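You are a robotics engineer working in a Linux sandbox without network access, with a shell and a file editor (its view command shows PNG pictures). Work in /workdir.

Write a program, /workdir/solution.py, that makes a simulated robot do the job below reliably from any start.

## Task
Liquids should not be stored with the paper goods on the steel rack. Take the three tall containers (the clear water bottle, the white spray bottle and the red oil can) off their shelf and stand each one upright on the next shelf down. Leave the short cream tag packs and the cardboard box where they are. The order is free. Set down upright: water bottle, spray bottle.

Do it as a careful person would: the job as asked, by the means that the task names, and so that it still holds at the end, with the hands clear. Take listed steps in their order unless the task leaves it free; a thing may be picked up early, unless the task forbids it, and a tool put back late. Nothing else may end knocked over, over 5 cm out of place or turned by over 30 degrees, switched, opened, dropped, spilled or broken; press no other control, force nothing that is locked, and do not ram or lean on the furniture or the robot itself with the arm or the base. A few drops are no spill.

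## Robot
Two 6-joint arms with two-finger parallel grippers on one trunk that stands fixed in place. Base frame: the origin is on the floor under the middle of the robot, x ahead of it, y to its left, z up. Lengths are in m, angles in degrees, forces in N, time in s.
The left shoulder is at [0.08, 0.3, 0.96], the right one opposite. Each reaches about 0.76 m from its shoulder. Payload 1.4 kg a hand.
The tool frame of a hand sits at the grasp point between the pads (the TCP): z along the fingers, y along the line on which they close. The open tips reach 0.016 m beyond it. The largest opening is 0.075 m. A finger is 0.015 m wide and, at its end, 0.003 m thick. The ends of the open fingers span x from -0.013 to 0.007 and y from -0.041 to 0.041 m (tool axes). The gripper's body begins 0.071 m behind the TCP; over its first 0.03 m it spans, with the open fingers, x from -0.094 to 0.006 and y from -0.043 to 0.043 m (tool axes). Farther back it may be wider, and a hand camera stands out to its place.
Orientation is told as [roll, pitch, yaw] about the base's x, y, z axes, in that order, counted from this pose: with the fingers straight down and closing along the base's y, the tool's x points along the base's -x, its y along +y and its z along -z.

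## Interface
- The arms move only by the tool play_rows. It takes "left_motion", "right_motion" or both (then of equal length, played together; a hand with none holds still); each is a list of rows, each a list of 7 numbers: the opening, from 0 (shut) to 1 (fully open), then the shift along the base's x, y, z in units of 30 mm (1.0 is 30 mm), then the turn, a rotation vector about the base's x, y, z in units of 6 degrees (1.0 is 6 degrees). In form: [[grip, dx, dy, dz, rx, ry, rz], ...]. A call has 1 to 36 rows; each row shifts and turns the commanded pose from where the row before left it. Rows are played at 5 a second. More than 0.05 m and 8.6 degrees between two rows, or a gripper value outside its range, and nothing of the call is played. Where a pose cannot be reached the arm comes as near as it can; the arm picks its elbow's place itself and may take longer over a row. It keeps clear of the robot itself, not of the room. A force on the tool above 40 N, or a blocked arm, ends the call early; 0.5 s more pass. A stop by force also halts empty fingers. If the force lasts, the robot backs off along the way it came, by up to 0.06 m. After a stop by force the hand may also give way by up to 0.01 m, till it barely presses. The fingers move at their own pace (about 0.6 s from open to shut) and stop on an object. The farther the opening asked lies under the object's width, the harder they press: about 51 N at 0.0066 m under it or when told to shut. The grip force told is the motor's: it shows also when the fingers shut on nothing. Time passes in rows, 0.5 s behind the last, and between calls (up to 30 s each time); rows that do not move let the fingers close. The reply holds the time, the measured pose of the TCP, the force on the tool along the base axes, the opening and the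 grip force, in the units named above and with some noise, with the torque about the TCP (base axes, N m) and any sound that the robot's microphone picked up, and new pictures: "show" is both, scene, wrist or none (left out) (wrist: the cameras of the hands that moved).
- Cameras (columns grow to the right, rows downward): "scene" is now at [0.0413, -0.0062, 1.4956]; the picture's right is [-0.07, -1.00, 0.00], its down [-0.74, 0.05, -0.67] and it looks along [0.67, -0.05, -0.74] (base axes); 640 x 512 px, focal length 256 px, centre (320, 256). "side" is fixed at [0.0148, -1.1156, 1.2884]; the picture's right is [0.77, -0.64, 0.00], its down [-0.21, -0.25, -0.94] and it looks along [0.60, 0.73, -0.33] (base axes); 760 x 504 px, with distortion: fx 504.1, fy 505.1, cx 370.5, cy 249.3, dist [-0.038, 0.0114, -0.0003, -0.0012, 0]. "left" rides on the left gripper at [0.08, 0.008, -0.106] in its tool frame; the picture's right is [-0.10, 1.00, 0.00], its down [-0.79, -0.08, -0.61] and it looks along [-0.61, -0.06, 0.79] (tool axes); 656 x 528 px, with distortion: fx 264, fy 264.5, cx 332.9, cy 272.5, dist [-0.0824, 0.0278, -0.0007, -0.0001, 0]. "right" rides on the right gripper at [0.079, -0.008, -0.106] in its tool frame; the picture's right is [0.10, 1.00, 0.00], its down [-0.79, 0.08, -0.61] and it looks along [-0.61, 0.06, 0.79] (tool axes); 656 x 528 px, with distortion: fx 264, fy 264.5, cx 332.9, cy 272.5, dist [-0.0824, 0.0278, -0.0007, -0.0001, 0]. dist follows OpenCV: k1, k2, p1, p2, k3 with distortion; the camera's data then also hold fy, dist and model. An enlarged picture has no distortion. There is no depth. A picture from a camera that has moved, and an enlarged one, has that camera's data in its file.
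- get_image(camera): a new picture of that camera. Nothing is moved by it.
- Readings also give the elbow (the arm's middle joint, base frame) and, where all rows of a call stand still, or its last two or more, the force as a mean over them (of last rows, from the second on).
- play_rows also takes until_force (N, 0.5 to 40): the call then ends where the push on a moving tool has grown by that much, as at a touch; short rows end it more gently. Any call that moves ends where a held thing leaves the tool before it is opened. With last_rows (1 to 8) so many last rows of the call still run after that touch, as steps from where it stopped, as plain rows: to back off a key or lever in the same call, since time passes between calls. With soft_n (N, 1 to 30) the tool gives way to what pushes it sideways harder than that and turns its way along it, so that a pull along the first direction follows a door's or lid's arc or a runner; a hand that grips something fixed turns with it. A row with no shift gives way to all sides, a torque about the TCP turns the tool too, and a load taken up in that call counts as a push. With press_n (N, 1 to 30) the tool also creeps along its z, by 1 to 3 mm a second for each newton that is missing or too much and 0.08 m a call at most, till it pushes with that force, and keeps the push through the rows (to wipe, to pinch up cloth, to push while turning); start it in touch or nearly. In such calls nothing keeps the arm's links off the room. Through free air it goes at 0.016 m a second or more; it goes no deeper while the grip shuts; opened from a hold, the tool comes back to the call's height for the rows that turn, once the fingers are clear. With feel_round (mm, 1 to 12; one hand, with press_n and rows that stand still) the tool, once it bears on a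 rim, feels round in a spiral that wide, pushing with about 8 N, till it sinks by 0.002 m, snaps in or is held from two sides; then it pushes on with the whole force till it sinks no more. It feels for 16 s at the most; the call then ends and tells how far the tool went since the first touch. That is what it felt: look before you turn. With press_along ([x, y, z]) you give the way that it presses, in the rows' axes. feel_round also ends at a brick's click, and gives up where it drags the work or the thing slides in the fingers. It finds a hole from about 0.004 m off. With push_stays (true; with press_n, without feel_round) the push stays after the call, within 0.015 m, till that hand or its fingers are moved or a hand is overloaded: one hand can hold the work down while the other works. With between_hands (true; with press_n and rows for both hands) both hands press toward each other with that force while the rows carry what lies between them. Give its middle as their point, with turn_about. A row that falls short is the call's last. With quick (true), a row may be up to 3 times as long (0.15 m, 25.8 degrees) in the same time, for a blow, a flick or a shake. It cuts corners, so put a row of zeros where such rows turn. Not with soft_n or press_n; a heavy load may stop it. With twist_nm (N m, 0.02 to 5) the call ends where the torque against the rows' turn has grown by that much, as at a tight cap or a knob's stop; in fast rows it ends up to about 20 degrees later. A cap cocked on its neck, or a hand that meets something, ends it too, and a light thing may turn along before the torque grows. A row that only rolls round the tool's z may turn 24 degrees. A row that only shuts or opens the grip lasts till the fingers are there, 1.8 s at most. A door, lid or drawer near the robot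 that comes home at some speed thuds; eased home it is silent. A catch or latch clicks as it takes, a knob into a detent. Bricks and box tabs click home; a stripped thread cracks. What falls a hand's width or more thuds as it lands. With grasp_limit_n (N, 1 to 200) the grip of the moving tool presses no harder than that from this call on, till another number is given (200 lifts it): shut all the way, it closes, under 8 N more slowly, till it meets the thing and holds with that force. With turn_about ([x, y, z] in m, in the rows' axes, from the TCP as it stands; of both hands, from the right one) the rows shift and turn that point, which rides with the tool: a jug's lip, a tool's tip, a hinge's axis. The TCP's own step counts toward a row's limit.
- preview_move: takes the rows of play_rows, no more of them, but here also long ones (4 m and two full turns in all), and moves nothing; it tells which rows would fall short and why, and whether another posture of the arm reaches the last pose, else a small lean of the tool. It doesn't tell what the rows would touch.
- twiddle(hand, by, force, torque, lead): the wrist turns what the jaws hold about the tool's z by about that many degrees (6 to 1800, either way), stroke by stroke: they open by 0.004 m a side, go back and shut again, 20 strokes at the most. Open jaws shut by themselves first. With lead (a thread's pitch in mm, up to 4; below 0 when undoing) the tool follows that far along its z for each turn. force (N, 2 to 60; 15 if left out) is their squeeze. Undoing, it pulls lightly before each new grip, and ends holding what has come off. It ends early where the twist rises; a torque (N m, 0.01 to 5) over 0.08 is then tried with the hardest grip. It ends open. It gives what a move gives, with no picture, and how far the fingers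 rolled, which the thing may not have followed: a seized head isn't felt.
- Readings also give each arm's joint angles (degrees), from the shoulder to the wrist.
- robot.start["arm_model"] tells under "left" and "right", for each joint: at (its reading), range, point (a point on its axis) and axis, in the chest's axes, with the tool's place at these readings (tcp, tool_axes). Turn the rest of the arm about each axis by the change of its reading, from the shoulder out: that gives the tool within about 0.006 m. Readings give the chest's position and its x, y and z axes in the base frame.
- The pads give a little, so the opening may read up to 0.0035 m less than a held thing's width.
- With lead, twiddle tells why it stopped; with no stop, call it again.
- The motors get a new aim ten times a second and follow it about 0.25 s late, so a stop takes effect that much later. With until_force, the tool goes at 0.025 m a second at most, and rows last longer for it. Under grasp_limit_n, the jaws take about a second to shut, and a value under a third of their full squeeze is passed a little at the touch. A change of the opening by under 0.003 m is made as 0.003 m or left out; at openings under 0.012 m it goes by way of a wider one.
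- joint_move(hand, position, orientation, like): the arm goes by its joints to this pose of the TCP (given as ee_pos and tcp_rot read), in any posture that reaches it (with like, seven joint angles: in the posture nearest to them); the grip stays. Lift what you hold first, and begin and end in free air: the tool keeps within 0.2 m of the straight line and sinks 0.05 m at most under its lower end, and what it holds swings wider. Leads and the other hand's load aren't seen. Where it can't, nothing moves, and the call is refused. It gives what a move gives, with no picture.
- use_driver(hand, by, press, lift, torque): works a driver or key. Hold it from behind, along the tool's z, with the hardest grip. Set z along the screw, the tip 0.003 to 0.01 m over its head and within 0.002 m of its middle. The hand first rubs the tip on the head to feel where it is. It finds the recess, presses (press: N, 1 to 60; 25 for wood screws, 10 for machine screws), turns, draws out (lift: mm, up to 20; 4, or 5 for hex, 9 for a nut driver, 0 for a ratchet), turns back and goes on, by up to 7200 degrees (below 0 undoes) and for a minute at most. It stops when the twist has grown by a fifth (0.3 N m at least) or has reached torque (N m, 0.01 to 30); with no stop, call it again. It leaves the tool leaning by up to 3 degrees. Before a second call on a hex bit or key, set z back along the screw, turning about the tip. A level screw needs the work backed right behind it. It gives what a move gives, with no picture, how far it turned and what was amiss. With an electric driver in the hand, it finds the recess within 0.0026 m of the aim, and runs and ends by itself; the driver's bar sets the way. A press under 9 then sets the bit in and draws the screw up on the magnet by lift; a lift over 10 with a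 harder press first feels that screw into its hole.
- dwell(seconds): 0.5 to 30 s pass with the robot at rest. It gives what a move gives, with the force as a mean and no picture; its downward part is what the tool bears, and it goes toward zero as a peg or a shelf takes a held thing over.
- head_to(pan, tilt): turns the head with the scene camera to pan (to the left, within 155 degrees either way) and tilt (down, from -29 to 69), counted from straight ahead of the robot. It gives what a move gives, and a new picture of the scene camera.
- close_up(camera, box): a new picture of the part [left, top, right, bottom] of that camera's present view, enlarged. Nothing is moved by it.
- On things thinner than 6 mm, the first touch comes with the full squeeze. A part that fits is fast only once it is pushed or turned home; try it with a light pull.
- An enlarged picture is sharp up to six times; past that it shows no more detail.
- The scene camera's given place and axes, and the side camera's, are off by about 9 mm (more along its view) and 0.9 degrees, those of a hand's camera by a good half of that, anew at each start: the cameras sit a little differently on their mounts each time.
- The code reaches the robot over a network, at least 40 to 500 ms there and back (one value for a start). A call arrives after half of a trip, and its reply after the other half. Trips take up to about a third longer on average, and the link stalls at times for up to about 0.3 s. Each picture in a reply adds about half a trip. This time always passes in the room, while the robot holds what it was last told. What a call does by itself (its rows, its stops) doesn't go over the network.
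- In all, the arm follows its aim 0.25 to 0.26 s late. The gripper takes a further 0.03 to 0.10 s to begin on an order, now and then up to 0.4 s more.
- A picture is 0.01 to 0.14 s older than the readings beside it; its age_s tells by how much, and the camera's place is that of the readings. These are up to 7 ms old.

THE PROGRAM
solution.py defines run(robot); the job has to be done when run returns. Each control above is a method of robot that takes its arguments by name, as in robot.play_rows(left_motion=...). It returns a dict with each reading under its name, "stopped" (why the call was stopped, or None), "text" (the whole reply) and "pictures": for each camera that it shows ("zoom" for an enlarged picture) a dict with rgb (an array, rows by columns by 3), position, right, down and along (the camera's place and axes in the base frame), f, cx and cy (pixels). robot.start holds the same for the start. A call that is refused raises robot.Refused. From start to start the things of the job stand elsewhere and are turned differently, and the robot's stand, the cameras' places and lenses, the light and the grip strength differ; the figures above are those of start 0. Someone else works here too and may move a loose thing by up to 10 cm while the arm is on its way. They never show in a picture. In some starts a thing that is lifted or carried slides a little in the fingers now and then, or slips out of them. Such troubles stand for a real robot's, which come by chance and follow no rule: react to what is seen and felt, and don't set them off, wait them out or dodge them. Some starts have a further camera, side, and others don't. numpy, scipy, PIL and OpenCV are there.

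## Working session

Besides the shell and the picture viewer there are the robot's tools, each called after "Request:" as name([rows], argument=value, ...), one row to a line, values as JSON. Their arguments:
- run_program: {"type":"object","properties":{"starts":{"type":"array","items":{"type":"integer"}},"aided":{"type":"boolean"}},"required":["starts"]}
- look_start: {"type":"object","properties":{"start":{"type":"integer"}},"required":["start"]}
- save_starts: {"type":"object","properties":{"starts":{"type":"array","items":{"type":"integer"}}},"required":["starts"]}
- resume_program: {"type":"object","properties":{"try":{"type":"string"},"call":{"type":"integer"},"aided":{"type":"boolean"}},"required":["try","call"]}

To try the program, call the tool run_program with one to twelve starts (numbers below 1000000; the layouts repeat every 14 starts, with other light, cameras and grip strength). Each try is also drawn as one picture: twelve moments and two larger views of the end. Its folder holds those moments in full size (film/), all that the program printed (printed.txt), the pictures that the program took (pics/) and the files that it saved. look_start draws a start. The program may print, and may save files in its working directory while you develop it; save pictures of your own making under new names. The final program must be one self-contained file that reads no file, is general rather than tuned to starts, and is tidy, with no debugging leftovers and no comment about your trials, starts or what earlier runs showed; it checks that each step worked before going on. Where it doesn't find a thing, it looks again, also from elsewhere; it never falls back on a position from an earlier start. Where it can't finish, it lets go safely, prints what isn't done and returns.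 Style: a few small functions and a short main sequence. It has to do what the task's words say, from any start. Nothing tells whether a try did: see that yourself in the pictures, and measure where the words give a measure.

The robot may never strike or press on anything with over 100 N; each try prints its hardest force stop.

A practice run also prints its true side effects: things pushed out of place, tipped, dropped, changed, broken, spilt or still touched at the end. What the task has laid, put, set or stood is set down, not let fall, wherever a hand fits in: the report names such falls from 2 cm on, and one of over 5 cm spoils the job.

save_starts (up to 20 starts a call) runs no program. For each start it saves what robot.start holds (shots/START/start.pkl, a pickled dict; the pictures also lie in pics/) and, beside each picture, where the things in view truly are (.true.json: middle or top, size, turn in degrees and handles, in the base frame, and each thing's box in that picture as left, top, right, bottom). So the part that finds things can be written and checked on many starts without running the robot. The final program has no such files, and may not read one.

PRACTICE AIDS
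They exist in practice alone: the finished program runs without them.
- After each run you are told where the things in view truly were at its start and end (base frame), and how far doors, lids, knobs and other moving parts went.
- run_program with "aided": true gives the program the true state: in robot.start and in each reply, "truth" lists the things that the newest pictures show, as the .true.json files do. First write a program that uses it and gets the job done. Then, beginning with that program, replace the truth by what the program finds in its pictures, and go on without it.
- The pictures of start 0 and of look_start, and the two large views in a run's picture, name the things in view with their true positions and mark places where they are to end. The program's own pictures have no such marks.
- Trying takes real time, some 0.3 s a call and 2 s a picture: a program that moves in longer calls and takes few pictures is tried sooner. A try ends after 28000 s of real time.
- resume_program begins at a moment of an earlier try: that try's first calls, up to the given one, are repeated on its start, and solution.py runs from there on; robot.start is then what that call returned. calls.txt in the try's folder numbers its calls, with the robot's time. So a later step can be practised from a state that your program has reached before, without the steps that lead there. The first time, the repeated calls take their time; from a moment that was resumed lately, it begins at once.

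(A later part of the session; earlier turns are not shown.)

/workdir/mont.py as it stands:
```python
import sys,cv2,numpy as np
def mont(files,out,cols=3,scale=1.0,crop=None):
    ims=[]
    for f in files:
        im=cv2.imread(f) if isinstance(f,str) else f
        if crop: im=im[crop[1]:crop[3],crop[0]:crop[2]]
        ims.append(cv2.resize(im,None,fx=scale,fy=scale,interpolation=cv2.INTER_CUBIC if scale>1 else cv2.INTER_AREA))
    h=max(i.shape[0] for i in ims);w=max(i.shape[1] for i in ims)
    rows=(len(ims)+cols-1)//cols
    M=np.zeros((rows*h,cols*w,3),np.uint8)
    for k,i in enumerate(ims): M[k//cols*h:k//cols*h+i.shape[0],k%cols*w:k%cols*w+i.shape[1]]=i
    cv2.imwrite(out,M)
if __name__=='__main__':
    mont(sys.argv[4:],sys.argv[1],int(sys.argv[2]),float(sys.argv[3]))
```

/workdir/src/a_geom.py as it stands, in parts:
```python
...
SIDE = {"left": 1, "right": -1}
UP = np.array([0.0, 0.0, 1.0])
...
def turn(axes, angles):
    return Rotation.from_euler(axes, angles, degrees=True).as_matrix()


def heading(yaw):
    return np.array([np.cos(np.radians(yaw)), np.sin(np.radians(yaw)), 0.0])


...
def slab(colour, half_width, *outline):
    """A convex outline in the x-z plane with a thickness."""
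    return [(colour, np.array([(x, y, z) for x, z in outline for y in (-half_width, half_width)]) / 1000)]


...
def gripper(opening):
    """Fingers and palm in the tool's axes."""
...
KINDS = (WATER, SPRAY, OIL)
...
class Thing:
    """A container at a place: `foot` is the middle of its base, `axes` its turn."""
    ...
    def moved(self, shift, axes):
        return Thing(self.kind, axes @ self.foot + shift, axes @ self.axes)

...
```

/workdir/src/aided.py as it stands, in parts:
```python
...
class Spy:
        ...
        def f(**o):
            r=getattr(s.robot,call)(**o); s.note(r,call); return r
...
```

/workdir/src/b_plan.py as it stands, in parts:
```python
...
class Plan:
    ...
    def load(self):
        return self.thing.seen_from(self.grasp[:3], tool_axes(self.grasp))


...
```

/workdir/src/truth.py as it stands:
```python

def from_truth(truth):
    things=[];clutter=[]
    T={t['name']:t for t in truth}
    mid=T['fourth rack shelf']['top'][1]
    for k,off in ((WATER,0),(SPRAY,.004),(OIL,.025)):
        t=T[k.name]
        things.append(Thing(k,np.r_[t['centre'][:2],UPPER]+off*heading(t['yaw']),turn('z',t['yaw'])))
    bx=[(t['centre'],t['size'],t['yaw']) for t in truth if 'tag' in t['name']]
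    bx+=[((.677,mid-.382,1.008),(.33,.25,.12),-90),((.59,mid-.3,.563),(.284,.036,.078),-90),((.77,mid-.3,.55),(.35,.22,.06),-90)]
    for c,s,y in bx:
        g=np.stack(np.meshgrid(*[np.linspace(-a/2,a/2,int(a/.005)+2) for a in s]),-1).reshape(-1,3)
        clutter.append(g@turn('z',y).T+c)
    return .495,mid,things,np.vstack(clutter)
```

View /workdir/v/a.png

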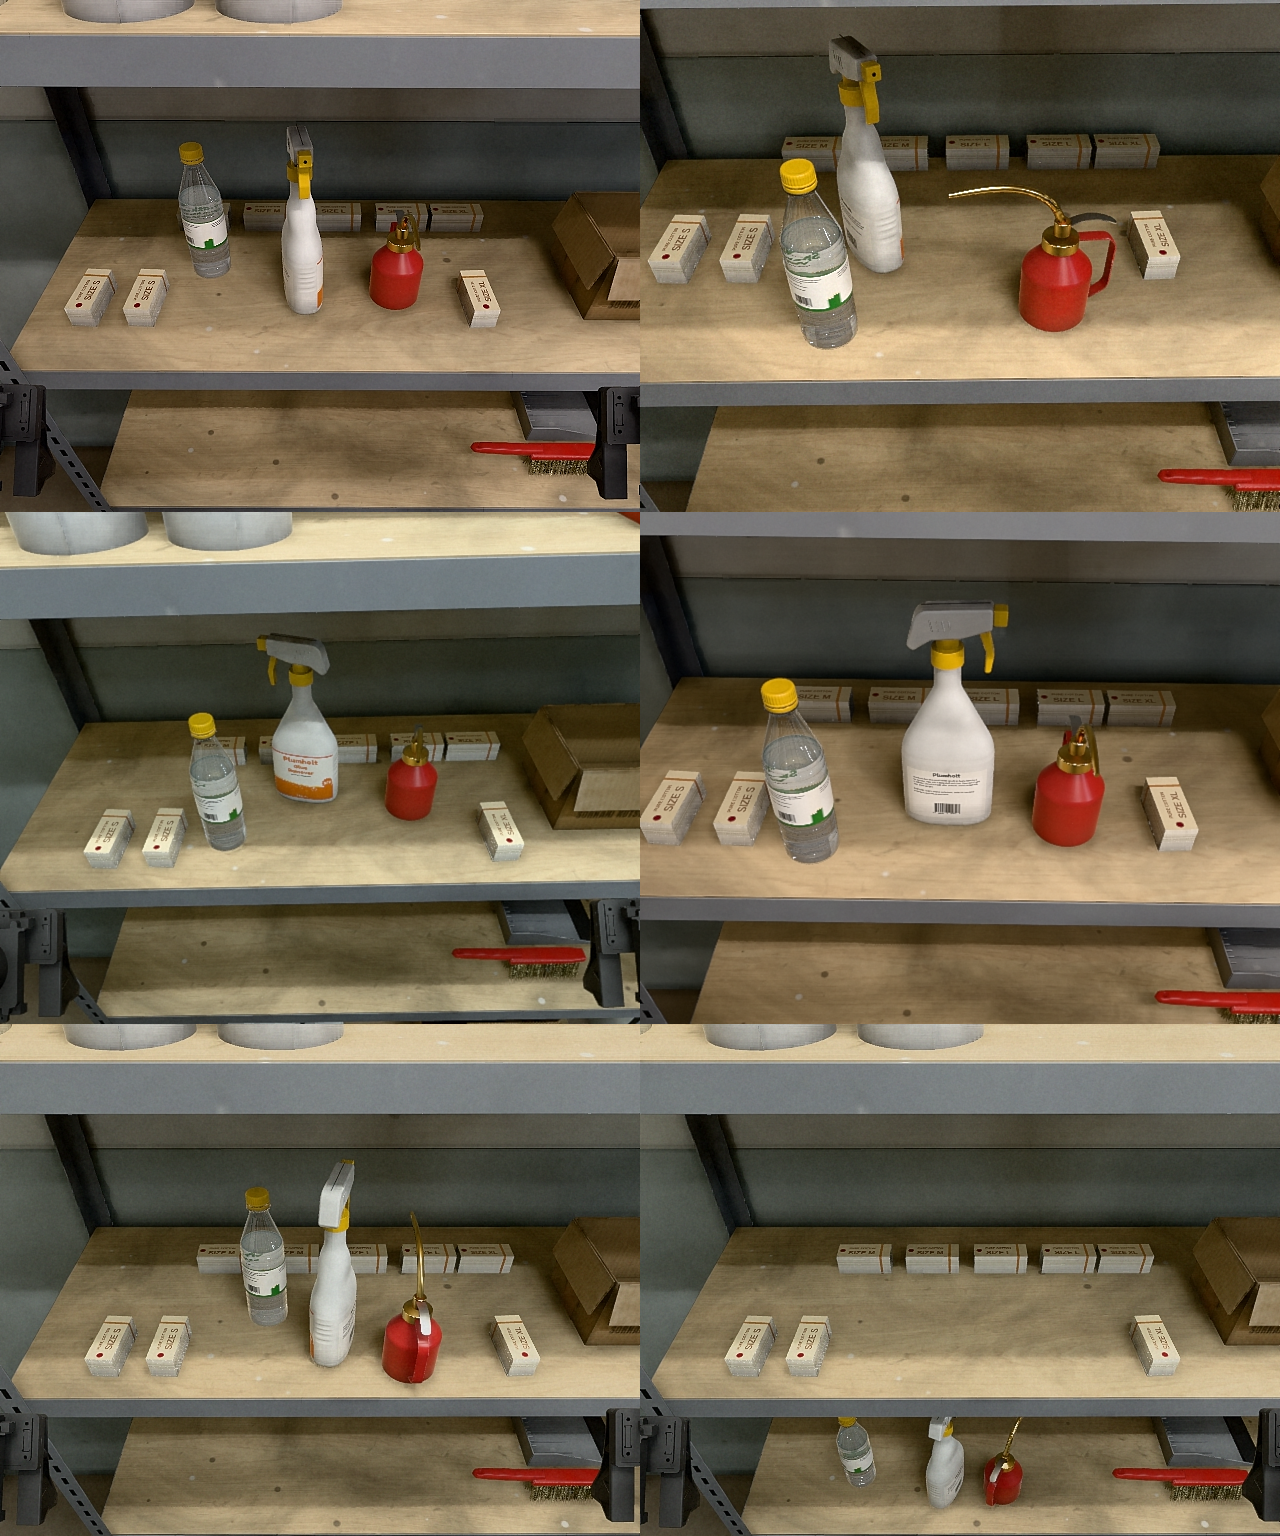

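```bash
cd /workdir && cat > data.py <<'E'
import pickle,glob,json,cv2,numpy as np,os
def pic(f):
    p=json.load(open(f[:-4]+'.json')); p['rgb']=np.ascontiguousarray(cv2.imread(f)[...,::-1]); p['file']=f; return p
def entries(run):
    L=pickle.load(open(f'runs/{run}/log.pkl','rb')); it={c:iter(sorted(glob.glob(f'runs/{run}/pics/*_{c}.png'))) for c in ('left','right','scene','side','zoom')}
    T={}
    for e in L:
        e['files']={c:next(it[c]) for c in e['pics']}
        for t in e.get('truth',[]): T[t['name']]=t
        e['T']=dict(T); e['run']=run
    return L
def start(s):
    S=pickle.load(open(f'shots/{s}/start.pkl','rb')); S['T']=json.load(open(f'shots/{s}/pics/000_scene.true.json'))['things']; return S
E
python3 - <<'E'
from data import *
from mont import mont
L=entries('018_start4'); print([(e['n'],e['tag'],list(e['files'])) for e in L][:16]); print(L[9].keys()); print(L[9]['text'][:900])
ims=[]
for r,n in (('018_start4',5),('018_start4',7),('018_start4',9),('018_start4',13),('018_start4',18),('018_start4',20),('018_start4',22),('018_start4',26),('018_start5',5),('018_start5',7),('018_start5',9),('017_start0',33)):
    e=entries(r)[n]; ims.append(e['files'][e['side']])
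mont(ims,'v/a.png',4,.6)
E
```

```text
[(0, '', ['scene', 'right', 'left', 'side']), (1, '', []), (2, '', []), (3, 'survey', ['scene']), (4, 'survey', ['zoom']), (5, 'standoff', ['scene', 'left']), (6, 'near', ['left']), (7, 'at', ['left']), (8, 'shut', ['left']), (9, 'halt', ['scene', 'left']), (10, 'landed', ['left']), (11, 'relaxed', []), (12, 'loose', []), (13, 'open', ['left']), (14, 'away', ['left']), (15, 'rest', [])]
dict_keys(['n', 'call', 'tag', 'name', 'stopped', 'text', 'clock', 'left_ee_pos', 'left_tcp_rot', 'left_wrist_force', 'left_wrist_torque', 'left_width', 'left_gripper_force', 'left_joint angles', 'left_elbow', 'right_ee_pos', 'right_tcp_rot', 'right_wrist_force', 'right_wrist_torque', 'right_width', 'right_gripper_force', 'right_joint angles', 'right_elbow', "left joints allow a turn about the tool's z of", 'chest position', 'chest axes', 'head pan, tilt', 'truth', 'pics', 'side', 'aim', 'pose', 'share', 'files', 'T', 'run'])
clock: 28.4
left_ee_pos: [0.3975, -0.0128, 1.0676]
left_tcp_rot: [-0.1, -70.8, -63.8]
left_wrist_force: [-2.4, 2.4, -5.7]
left_wrist_torque: [0.03, 0.1, 0.02]
left_width: 0.0594
left_gripper_force: 52.9
left_joint angles: [33.9, -1.7, 0.0, 112.8, 0.7, 61.8, -10.7]
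left_elbow: [0.0701, 0.2929, 1.2239]
right_ee_pos: [0.2997, -0.3202, 1.03]
right_tcp_rot: [-0.4, -44.2, -0.2]
right_wrist_force: [1.0, 0.9, 1.5]
right_wrist_torque: [0.01, 0.05, 0.01]
right_width: 0.075
right_gripper_force: 0.0
right_joint angles: [-6.8, -37.1, 0.0, 126.5, 46.6, 85.9, -4.7]
right_elbow: [-0.078, -0.2841, 1.1701]
left joints allow a turn about the tool's z of: [100.0, -130.0]
chest position: [0.0001, -0.0002, 0.9599]
chest axes: [[1.0, 0.0, -0.0001], [0.0, 1.0, 0.0], [0.0001, 0.0, 1.0]]
head pan, tilt: [0.1, 46.1]
```

View /workdir/v/a.png

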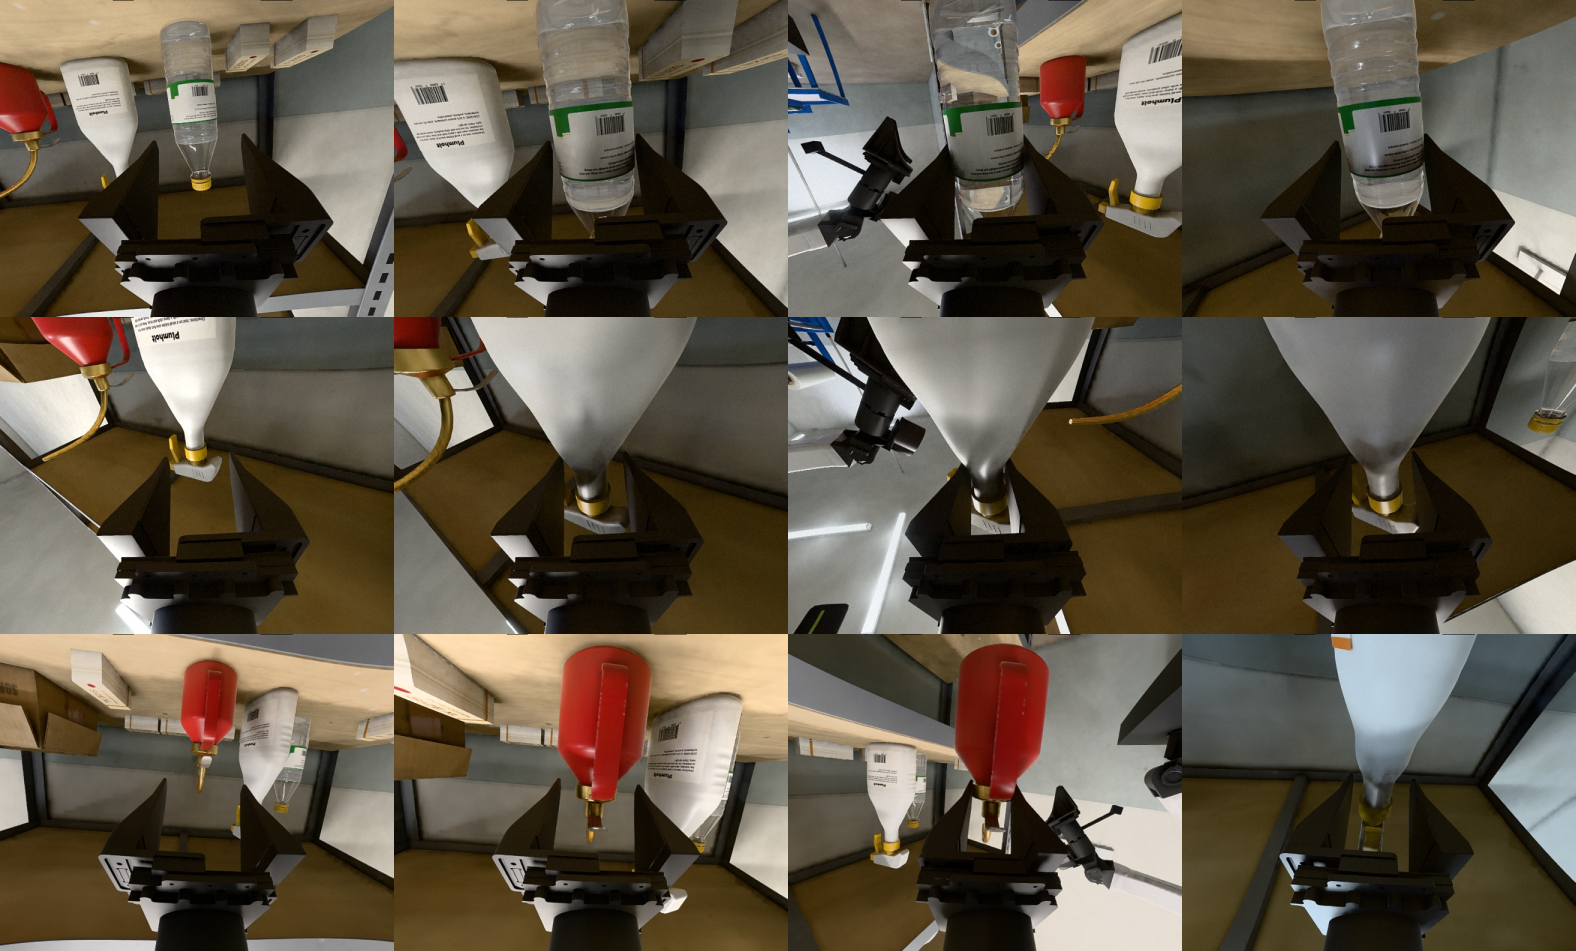

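```bash
cd /workdir && cat > src/c_look.py <<'E'

# ---------------------------------------------------------------- pictures

class View:
    """A picture, kept as colour gradients, and its camera."""

    def __init__(self, picture):
        self.position = np.array(picture["position"])
        self.axes = np.array([picture[name] for name in ("right", "down", "along")]).T
        self.focal = np.array([picture["f"], picture.get("fy", picture["f"])])
        self.centre = np.array([picture["cx"], picture["cy"]]) - 0.5
        lens = np.vstack([np.c_[np.diag(self.focal), self.centre], UP])
        self.rgb = cv2.undistort(np.asarray(picture["rgb"], np.uint8), lens, np.array(picture.get("dist", np.zeros(5))))
        red, green, blue = np.log(cv2.GaussianBlur(self.rgb.astype(np.float32), (0, 0), 0.8) + 12).transpose(2, 0, 1)
        self.colour = np.dstack([(red + green + blue) / 3, red - green, green - blue])
        dy, dx = np.gradient(self.colour, axis=(0, 1))
        self.tensor = np.dstack([np.sum(dx * dx - dy * dy, 2), np.sum(2 * dx * dy, 2), np.sum(dx * dx + dy * dy, 2)])

    def project(self, points):
        """Pixels and depths."""
        local = (points - self.position) @ self.axes
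        depth = np.maximum(local[..., 2], 0.01)
        return self.centre + self.focal * local[..., :2] / depth[..., None], depth

    def edginess(self, pixels, normals, blur=0.0):
        """From -1 to 1: how plainly an edge with that normal runs through each pixel."""
        field = self.tensor[..., :2] / (self.tensor[..., 2:] + FAINT_EDGE**2)
        field = cv2.GaussianBlur(field, (0, 0), blur) if blur else field
        return np.sum(sample(field, pixels) * doubled(normals), -1)


FAINT_EDGE = 0.03


def doubled(normals):
    return np.stack([normals[..., 0] ** 2 - normals[..., 1] ** 2, 2 * normals[..., 0] * normals[..., 1]], -1)


def sample(image, pixels):
    return cv2.remap(image, np.atleast_3d(pixels).astype(np.float32), None, cv2.INTER_LINEAR)


def silhouettes(view, thing):
    """For each piece: its colour, depth, outline corners in space and in pixels, and the outward normals of its sides."""
    for colour, corners in thing.kind.pieces:
        points = thing.at(corners)
        pixels, depths = view.project(points)
        ring = cv2.convexHull(pixels.astype(np.float32), returnPoints=False)[:, 0]
        sides = np.roll(pixels[ring], -1, 0) - pixels[ring]
        yield colour, depths.mean(), points[ring], pixels[ring], sides[:, ::-1] * (1, -1) / (np.hypot(*sides.T)[:, None] + 1e-9)


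def within(pixels, corners, normals, margin=0.0):
    return np.all(pixels @ normals.T < np.sum(corners * normals, 1) + margin, axis=1)


def outline(view, thing, others=(), step=3.0):
    """Points on the visible colour borders of a thing: in space, in pixels, and their normals."""
    shapes = list(silhouettes(view, thing))
    points, normals, owners = [], [], []
    for owner, (_, _, corners, pixels, sides) in enumerate(shapes):
        marks = np.r_[0, np.cumsum(np.hypot(*(np.roll(pixels, -1, 0) - pixels).T))]
        at = np.interp(np.arange(0.5, marks[-1], max(step, marks[-1] / 600)), marks, np.arange(len(marks)))
        side = at.astype(int)
        points.append(corners[side] + (at - side)[:, None] * (np.roll(corners, -1, 0) - corners)[side])
        normals.append(sides[side])
        owners += [owner] * len(side)
    points, normals, owners = np.vstack(points), np.vstack(normals), np.array(owners)
    pixels, depths = view.project(points)
    colours = np.array([shape[0] for shape in shapes])[owners]
    seen = np.all((pixels > 4) & (pixels < np.array(view.rgb.shape[1::-1]) - 5), axis=1)
    for index, (colour, depth, _, corners, sides) in enumerate(shapes):
        seen &= ~(within(pixels + 0.7 * normals, corners, sides) & ((colours == colour) | (depths > depth)) & (owners != index))
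    for other in others:
        for colour, depth, _, corners, sides in silhouettes(view, other):
            seen &= ~(within(pixels, corners, sides, 3) & ((depths > depth) | (colour == "black")))
    return points[seen], pixels[seen], normals[seen]


def changed(thing, change, pivot):
    """The thing shifted along and turned about its own axes, round a pivot."""
    axes = thing.axes @ Rotation.from_rotvec(change[3:], degrees=True).as_matrix() @ thing.axes.T
    return thing.moved(pivot - axes @ pivot + thing.axes @ change[:3], axes)


def motions(view, thing, points, pivot):
    """How far each point's pixel goes for each of the six changes of the thing."""
    pixels = view.project(points)[0]
    nudges = [0.001 * axis for axis in thing.axes.T] + [np.cross(np.radians(0.001) * axis, points - pivot) for axis in thing.axes.T]
    return np.stack([(view.project(points + 0.01 * nudge)[0] - pixels) / 1e-5 for nudge in nudges], -1)


def fit(view, guess, spread, search, others=(), pivot=None):
    """The pose near the guess whose outline lies best on the picture's edges, and its score from 0 to 1.

    `spread` is how far each of the six changes may be off, `search` how many pixels the outline may be.
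    """
    pivot = guess.centre if pivot is None else pivot
    points, pixels, normals = outline(view, guess, others)
    if len(points) < 20:
        return guess, 0.0
    grid = np.linspace(-search, search, 2 * int(search / 2) + 1)
    shifts = np.array(list(product(grid, grid)))
    scores = view.edginess(pixels + shifts[:, None], normals, 2.0).mean(1)
    shift = shifts[np.argmax(scores * (1 - 0.15 * np.sum((shifts / search) ** 2, 1)))]
    effect = (motions(view, guess, points, pivot) * spread).reshape(-1, 6)
    change = np.linalg.solve(effect.T @ effect + len(points) * np.eye(6), effect.T @ np.tile(shift, len(points)))
    for reach in (8, 8, 5, 5, 3, 2):
        thing = changed(guess, change * spread, pivot)
        points, pixels, normals = outline(view, thing, others)
        if len(points) < 20:
            return guess, 0.0
        offsets = np.arange(-1.5 * reach, 1.5 * reach + 0.1, 0.5)
        tensor = sample(view.tensor, pixels[:, None] + offsets[:, None] * normals[:, None])
        across = np.sum(tensor[..., :2] * doubled(normals)[:, None], -1)
        peaks = (across >= ndimage.maximum_filter1d(across, 5, axis=1)) * np.maximum(across, 0) / (tensor[..., 2] + FAINT_EDGE**2)
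        effect = np.einsum("ni,nij->nj", normals, motions(view, thing, points, pivot) * spread)
        step = np.zeros(6)
        for width in np.geomspace(reach, reach / 2.5, 4):
            misses = offsets - (effect @ step)[:, None]
            pull = peaks**2 * np.exp(-0.5 * (misses / width) ** 2)
            pull /= pull.sum(1, keepdims=True) + 0.15
            weights = pull.sum(1) / width**2 / 4
            step = np.linalg.solve(effect.T * weights @ effect + np.eye(6), effect.T @ (pull @ offsets) / width**2 / 4 - change)
        change += step
    thing = changed(guess, change * spread, pivot)
    _, pixels, normals = outline(view, thing, others)
    return thing, view.edginess(pixels[None], normals).mean() if len(pixels) >= 20 else 0.0
E
cat > mk.sh <<'E'
cat src/a_geom.py src/b_plan.py src/c_look.py src/truth.py > lib.py
E
sh mk.sh; cat > vz.py <<'E'
from lib import *
from data import *
from mont import mont
np.set_printoptions(linewidth=250,precision=3,suppress=True)
def true_thing(t,kind):
    off={'water bottle':0,'spray bottle':.004,'oil can':.025}[kind.name]; h={'water bottle':.106,'spray bottle':.135,'oil can':.093}[kind.name]
    return Thing(kind,np.array(t['centre'])-UP*h+off*heading(t['yaw']),turn('z',t['yaw']))
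def draw(view,items,s=1.5,gamma=.7):
    im=cv2.resize((255*(view.rgb[...,::-1]/255)**gamma).astype(np.uint8),None,fx=s,fy=s,interpolation=cv2.INTER_CUBIC)
    for thing,others,col in items:
        for p in outline(view,thing,others)[1]: cv2.circle(im,tuple((((p+.5)*s-.5)*16).astype(int)),14,col,-1,cv2.LINE_AA,4)
    return im
E
cat > v1.py <<'E'
from vz import *
import time
ims=[]
for r in ('017_start0','018_start1','018_start3','018_start4','018_start5'):
    e=entries(r)[4]; v=View(pic(e['files']['zoom'])); T=[true_thing(e['T'][k.name],k) for k in KINDS]; it=[]
    for t in T:
        o=[x for x in T if x is not t]; t0=time.time()
        f,sc=fit(v,t,np.array([.03,.03,1e-4,.01,.01,10]),20,o)
        print(r,t.kind.name,(f.foot-t.foot)*1e3,'%.1f sc %.2f %.2fs'%(f.yaw-t.yaw,sc,time.time()-t0)); it.append((f,o,(0,255,0)))
    ims.append(draw(v,it,2)[40:780,200:1100])
mont(ims[:4],'v/a.png',2,.9)
E
python3 v1.py
```

```text
017_start0 water bottle [8.073 1.983 0.002] -1.3 sc 0.76 0.05s
017_start0 spray bottle [5.858 1.592 0.006] -0.4 sc 0.79 0.05s
017_start0 oil can [ 9.188  2.178 -0.014] -0.6 sc 0.72 0.05s
018_start1 water bottle [11.093  3.722  0.007] 2.5 sc 0.70 0.05s
018_start1 spray bottle [11.637  4.215  0.005] 0.9 sc 0.71 0.05s
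018_start1 oil can [16.225 -2.397 -0.012] 2.5 sc 0.79 0.05s
018_start3 water bottle [-4.238 -7.803 -0.007] -1.2 sc 0.68 0.04s
018_start3 spray bottle [-0.81  -5.239 -0.005] 5.1 sc 0.70 0.05s
018_start3 oil can [  7.659 -12.282  -0.007] -0.4 sc 0.70 0.04s
018_start4 water bottle [-1.666 -4.188 -0.   ] 2.6 sc 0.71 0.05s
018_start4 spray bottle [-5.234 -7.155 -0.01 ] -2.1 sc 0.75 0.06s
018_start4 oil can [-3.228 -4.253 -0.019] -0.8 sc 0.73 0.05s
018_start5 water bottle [ 0.955  0.277 -0.   ] -0.0 sc 0.74 0.05s
018_start5 spray bottle [ 2.247  0.052 -0.006] 0.9 sc 0.77 0.05s
018_start5 oil can [-0.298  0.911 -0.015] 0.8 sc 0.76 0.05s
```

View /workdir/v/a.png

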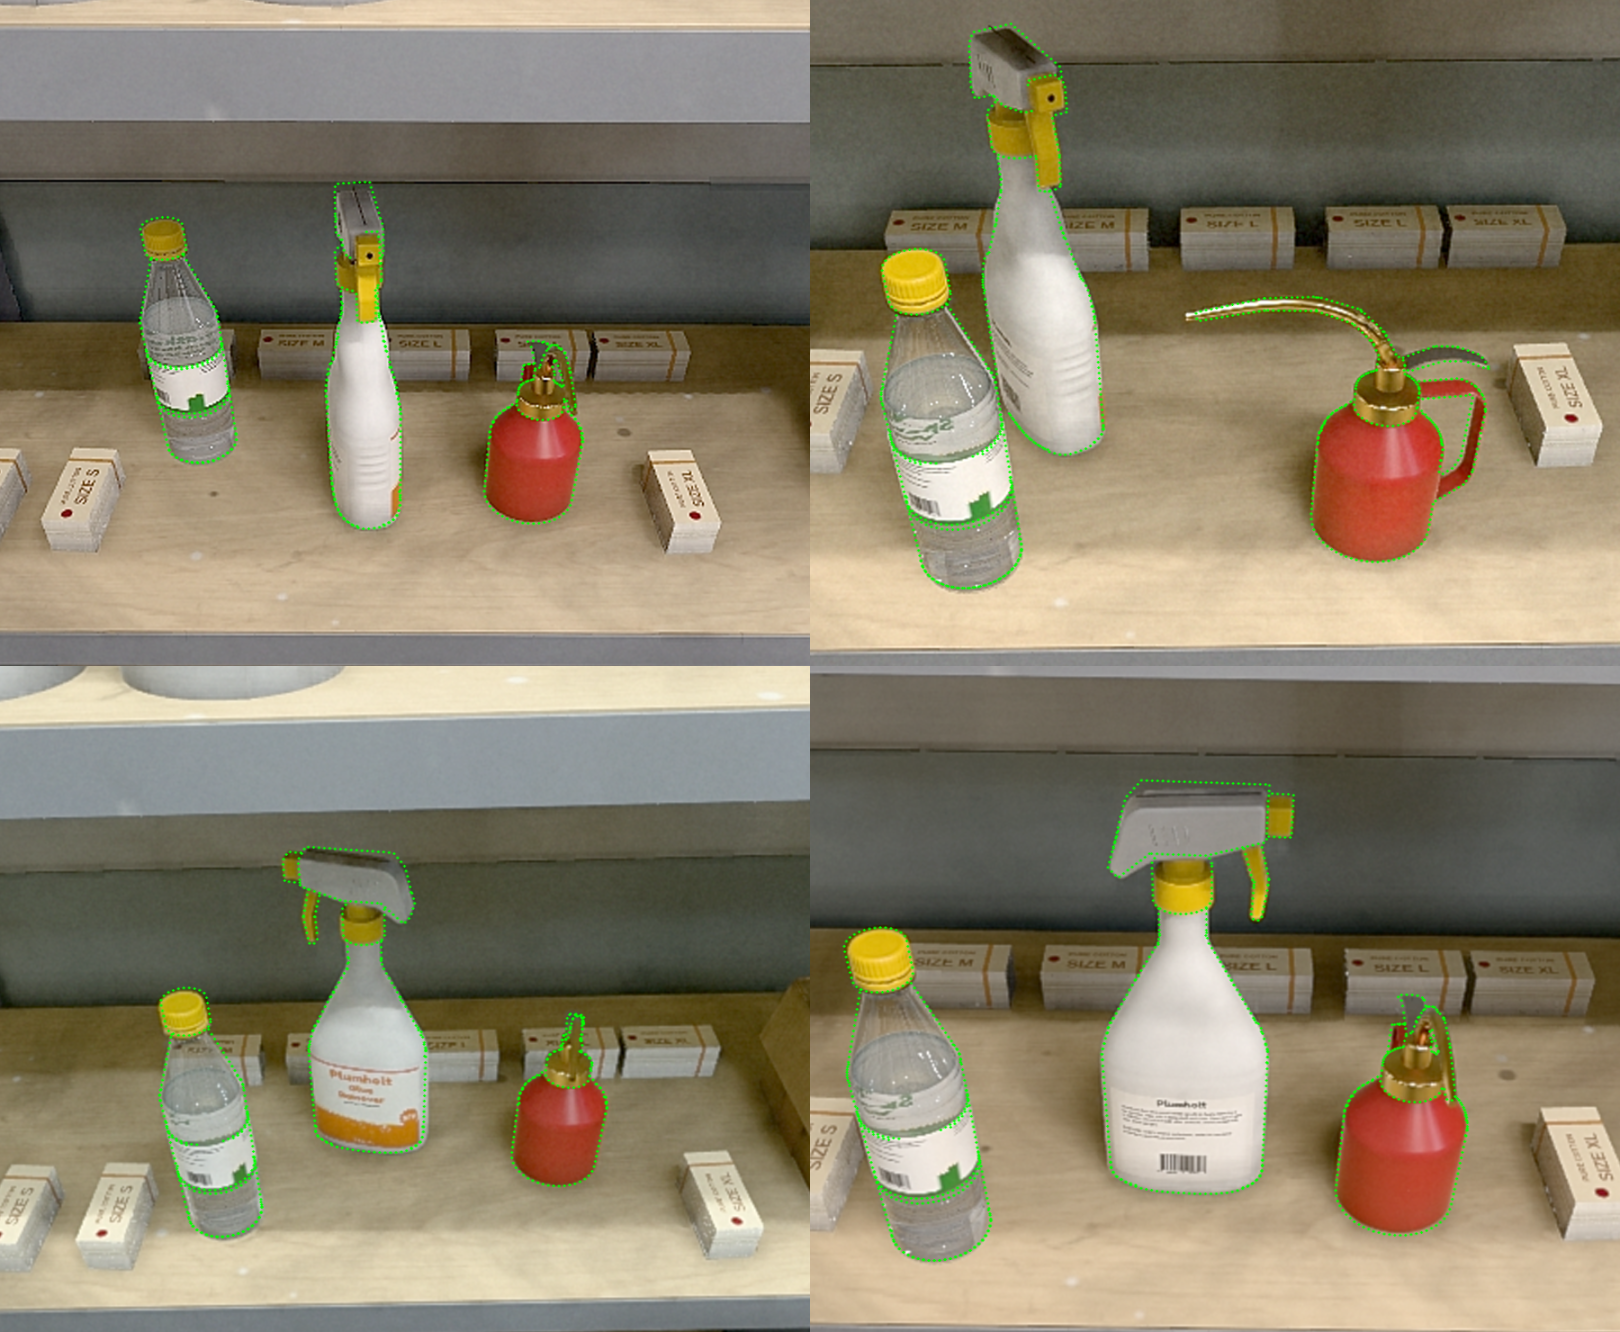

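```bash
cd /workdir && cat >> vz.py <<'E'
from types import SimpleNamespace as NS
def tool_of(e,side):
    return np.array(e[side+'_ee_pos']),turn('xyz',e[side+'_tcp_rot'])@np.diag([-1.,1,-1])
def tool_view(e,side,p=None):
    v=View(p or pic(e['files'][side])); P,A=tool_of(e,side)
    v.position,v.axes=(v.position-P)@A,A.T@v.axes
    return v
def shape(pieces): return Thing(NS(pieces=pieces,balance=np.zeros(3)),np.zeros(3),np.eye(3))
E
cat > v2.py <<'E'
from vz import *
ims=[]
for s in range(6):
    S=start(s); v=tool_view(S,'left',S['pictures']['left']); w=tool_view(S,'right',S['pictures']['right']); print(v.position,w.position,v.axes[:,2],v.focal,v.centre,v.rgb.shape)
for r,n in (('018_start4',0),('018_start4',5),('018_start4',31),('018_start5',9)):
    e=entries(r)[n]; sd=e.get('side','left'); v=tool_view(e,sd)
    ims.append(draw(v,[(shape(gripper(e[sd+'_width'])),(),(0,255,0))],2,.5)[380:,200:1150])
mont(ims,'v/a.png',2,.9)
E
python3 v2.py
```

```text
[ 0.08   0.007 -0.107] [ 0.08  -0.008 -0.106] [-0.61 -0.06  0.79] [264.  264.5] [332.4 272. ] (528, 656, 3)
[ 0.08   0.008 -0.107] [ 0.08  -0.008 -0.106] [-0.609 -0.06   0.791] [264.  264.5] [332.4 272. ] (528, 656, 3)
[ 0.08   0.008 -0.107] [ 0.08  -0.008 -0.106] [-0.611 -0.06   0.79 ] [264.  264.5] [332.4 272. ] (528, 656, 3)
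[ 0.08   0.007 -0.107] [ 0.08  -0.008 -0.106] [-0.609 -0.06   0.791] [264.  264.5] [332.4 272. ] (528, 656, 3)
[ 0.08   0.008 -0.107] [ 0.079 -0.008 -0.106] [-0.61  -0.06   0.791] [264.  264.5] [332.4 272. ] (528, 656, 3)
[ 0.08   0.007 -0.107] [ 0.079 -0.008 -0.105] [-0.61 -0.06  0.79] [264.  264.5] [332.4 272. ] (528, 656, 3)
```

View /workdir/v/a.png

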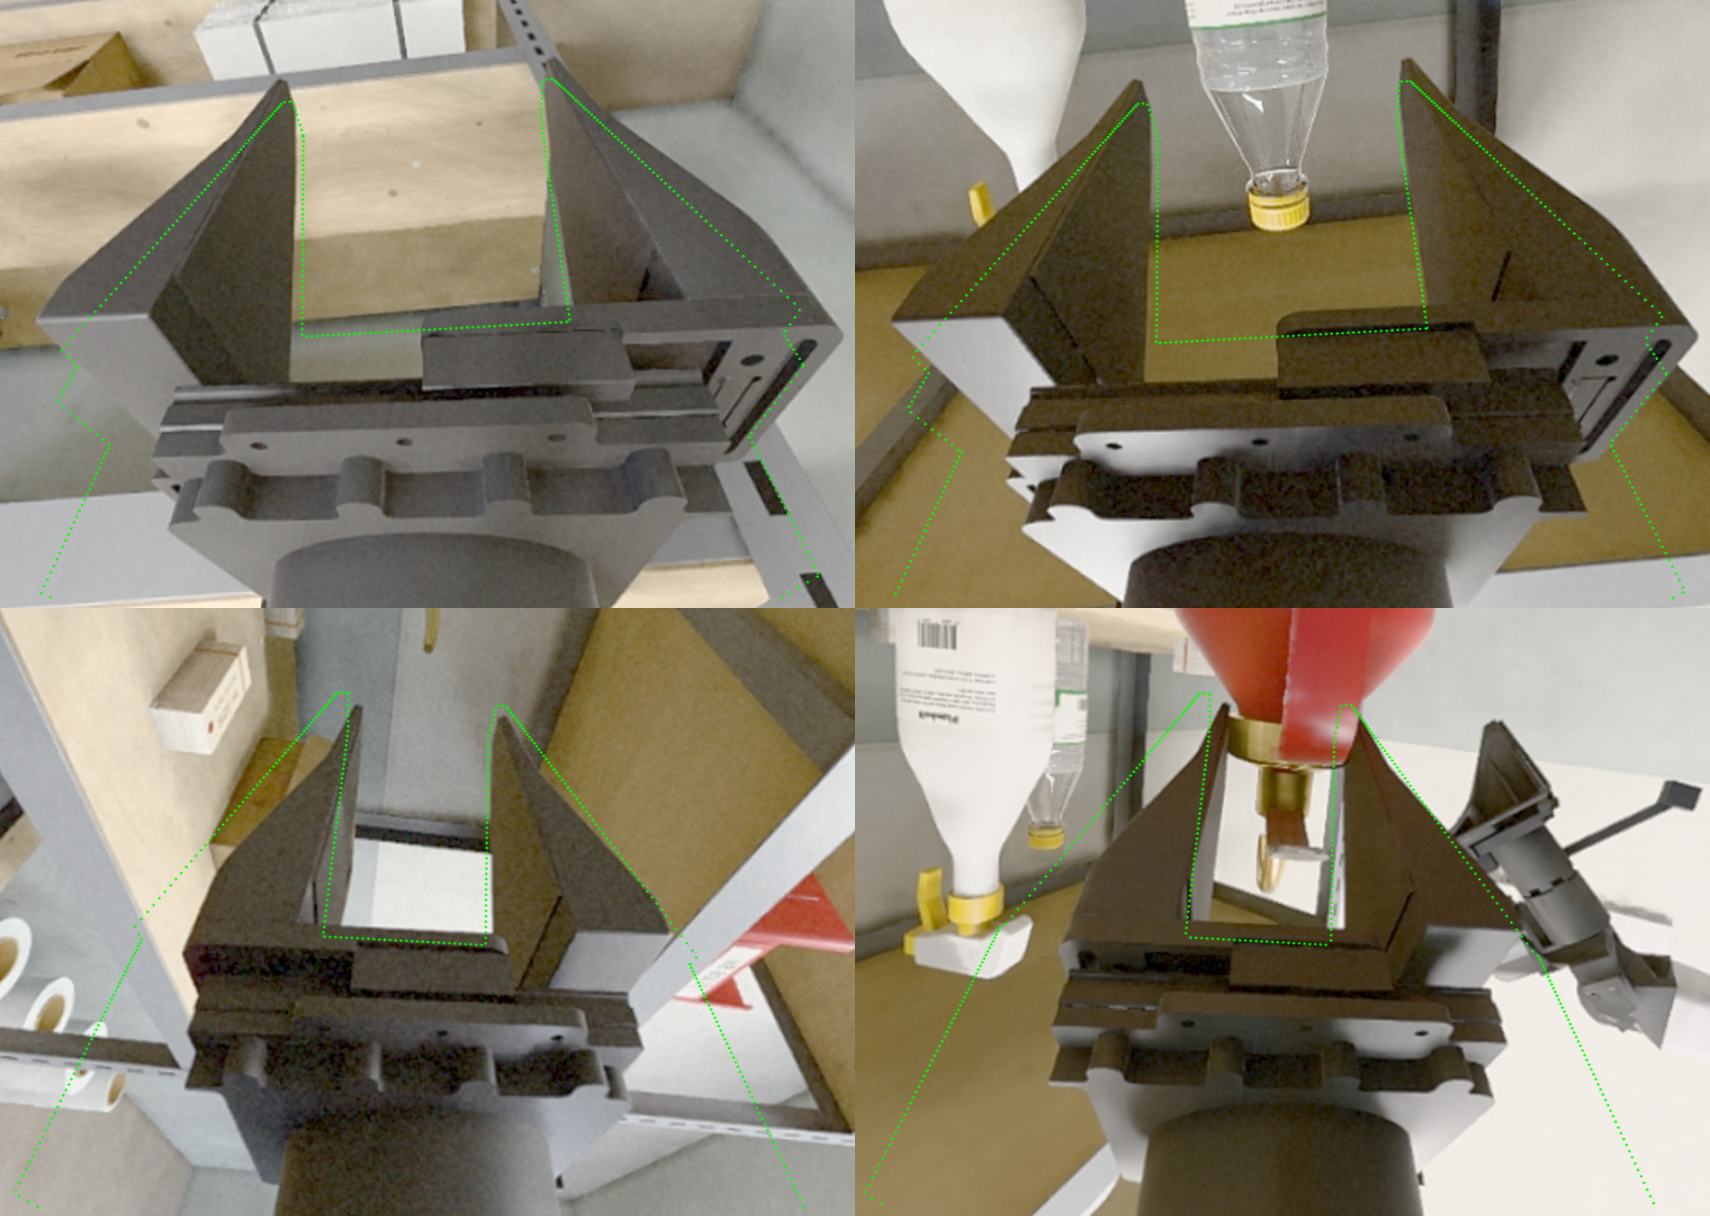

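```bash
cd /workdir && cat > v3.py <<'E'
from vz import *
Z=np.array([16,10,-2,-16,-32,-48,-62.])
def fingers(th,o):
    far,yin,yout=th
    secs=[np.array([(x,y,z) for x in (7,f) for y in (a,b)])/1000+(0,o/2,0) for z,f,a,b in zip(Z,far,yin,yout)]
    return shape([('black',np.vstack(p)*(1,s,1)) for s in (1,-1) for p in zip(secs,secs[1:])])
palm=shape(slab('black',90,(7,-59),(7,-94),(-20,-94),(-20,-70)))
th=np.array([[0,-10,-21,-33,-47,-61,-74],[0,0,0,0,0,0,0],[2,3,5.5,12,20,26,29]],float)
D=[]
for s in range(34):
    S=start(s)
    for sd in SIDE: D.append((tool_view(S,sd,S['pictures'][sd]),S[sd+'_width'],(s,sd)))
for r in ('017_start0','018_start1','018_start3','018_start4','018_start5'):
    for e in entries(r):
        if e['tag'] in('standoff','away') and e[e['side']+'_width']<.06: D.append((tool_view(e,e['side']),e[e['side']+'_width'],(r,e['side'])))
SP=np.array([.005,.005,.005,.5,.5,.5])
for it in range(4):
    R=[fit(v,fingers(th,o),SP,14,[palm],v.position) for v,o,_ in D]
    sc=np.array([r[1] for r in R]); good=sc>np.percentile(sc,20)
    tips=np.array([r[0].foot for r in R]); print('it',it,'score',np.percentile(sc,[0,10,50,90]),'mean',tips[good].mean(0)*1e3,'sd',tips[good].std(0)*1e3,'rot',np.mean([Rotation.from_matrix(r[0].axes).as_rotvec(degrees=True) for r,g in zip(R,good) if g],0))
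    A=[];b=[]
    for (v,o,_),(t,s_),g in zip(D,R,good):
        if not g: continue
        pts,px,nr=outline(v,t,[palm]); loc=(pts-t.foot)@t.axes
        offs=np.arange(-5,5.1,.25); T=sample(v.tensor,px[:,None]+offs[:,None]*nr[:,None]); ac=np.sum(T[...,:2]*doubled(nr)[:,None],-1)
        k=np.argmax(ac*np.exp(-.5*(offs/3)**2),1); ok=(ac[np.arange(len(k)),k]>.05**2)&(np.abs(nr[:,0])>.35)
        z=loc[:,2]*1e3; W=np.array([np.interp(-z,-Z,np.eye(len(Z))[i]) for i in range(len(Z))]).T
        M=np.einsum('ni,nij->nj',nr,motions(v,t,pts,v.position))/1e3; sg=np.sign(loc[:,1])
        inner=np.abs(loc[:,1])*1e3-o*500<W@(th[1]+th[2])/2; far=loc[:,0]*1e3<3
        J=np.c_[W*(M[:,0]*far)[:,None],W*(M[:,1]*sg*inner)[:,None],W*(M[:,1]*sg*~inner)[:,None]]
        w=3 if o<.06 else 1
        A.append(w*J[ok]); b.append(w*offs[k][ok])
    A=np.vstack(A);b=np.concatenate(b)
    d=least_squares(lambda d:np.r_[A@d-b,d*np.repeat([.3,8,.3],len(Z))],np.zeros(3*len(Z)),loss='soft_l1',f_scale=.5).x
    th=th+d.reshape(3,-1); print(th.round(1))
ims=[draw(D[i][0],[(R[i][0],[palm],(0,255,0))],2,.5)[380:850,200:1150] for i in (*np.argsort(sc)[:3],len(D)-1,len(D)-4,10)]
mont(ims,'v/a.png',2,.9)
E
python3 v3.py
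```

```text
it 0 score [0.597 0.668 0.752 0.805] mean [-1.707  0.996 -5.071] sd [4.218 3.23  4.81 ] rot [ 0.018  0.725 -0.032]
[[ -0.6  -9.3 -20.4 -33.1 -51.1 -61.  -74. ]
 [ -0.8  -0.4   0.1   0.9   2.4   0.   -0. ]
 [  3.3   4.6   6.9  12.3  19.6  25.9  26.4]]
it 1 score [0.245 0.764 0.84  0.877] mean [-1.232  0.975 -5.221] sd [4.326 3.214 4.802] rot [-0.041  0.479 -0.04 ]
[[ -0.3  -8.8 -20.2 -33.3 -52.  -61.  -74. ]
 [ -1.   -0.5   0.    1.    2.9   0.   -0. ]
 [  3.7   5.    6.9  12.3  19.5  25.8  25.6]]
it 2 score [0.241 0.767 0.838 0.871] mean [-0.89   0.898 -5.319] sd [4.299 3.233 4.616] rot [-0.046  0.264 -0.001]
[[ -0.1  -8.6 -20.1 -33.6 -51.4 -61.  -74. ]
 [ -1.   -0.6   0.    1.1   2.9   0.   -0. ]
 [  3.8   5.2   7.   12.4  19.4  25.7  25. ]]
it 3 score [0.253 0.776 0.835 0.872] mean [-1.172  0.926 -5.191] sd [4.275 3.26  4.737] rot [-0.011  0.1    0.007]
[[ -0.   -8.3 -20.1 -33.6 -52.1 -61.  -74. ]
 [ -1.   -0.6   0.    1.1   2.9   0.   -0. ]
 [  3.9   5.3   7.1  12.4  19.4  25.6  24.9]]
```

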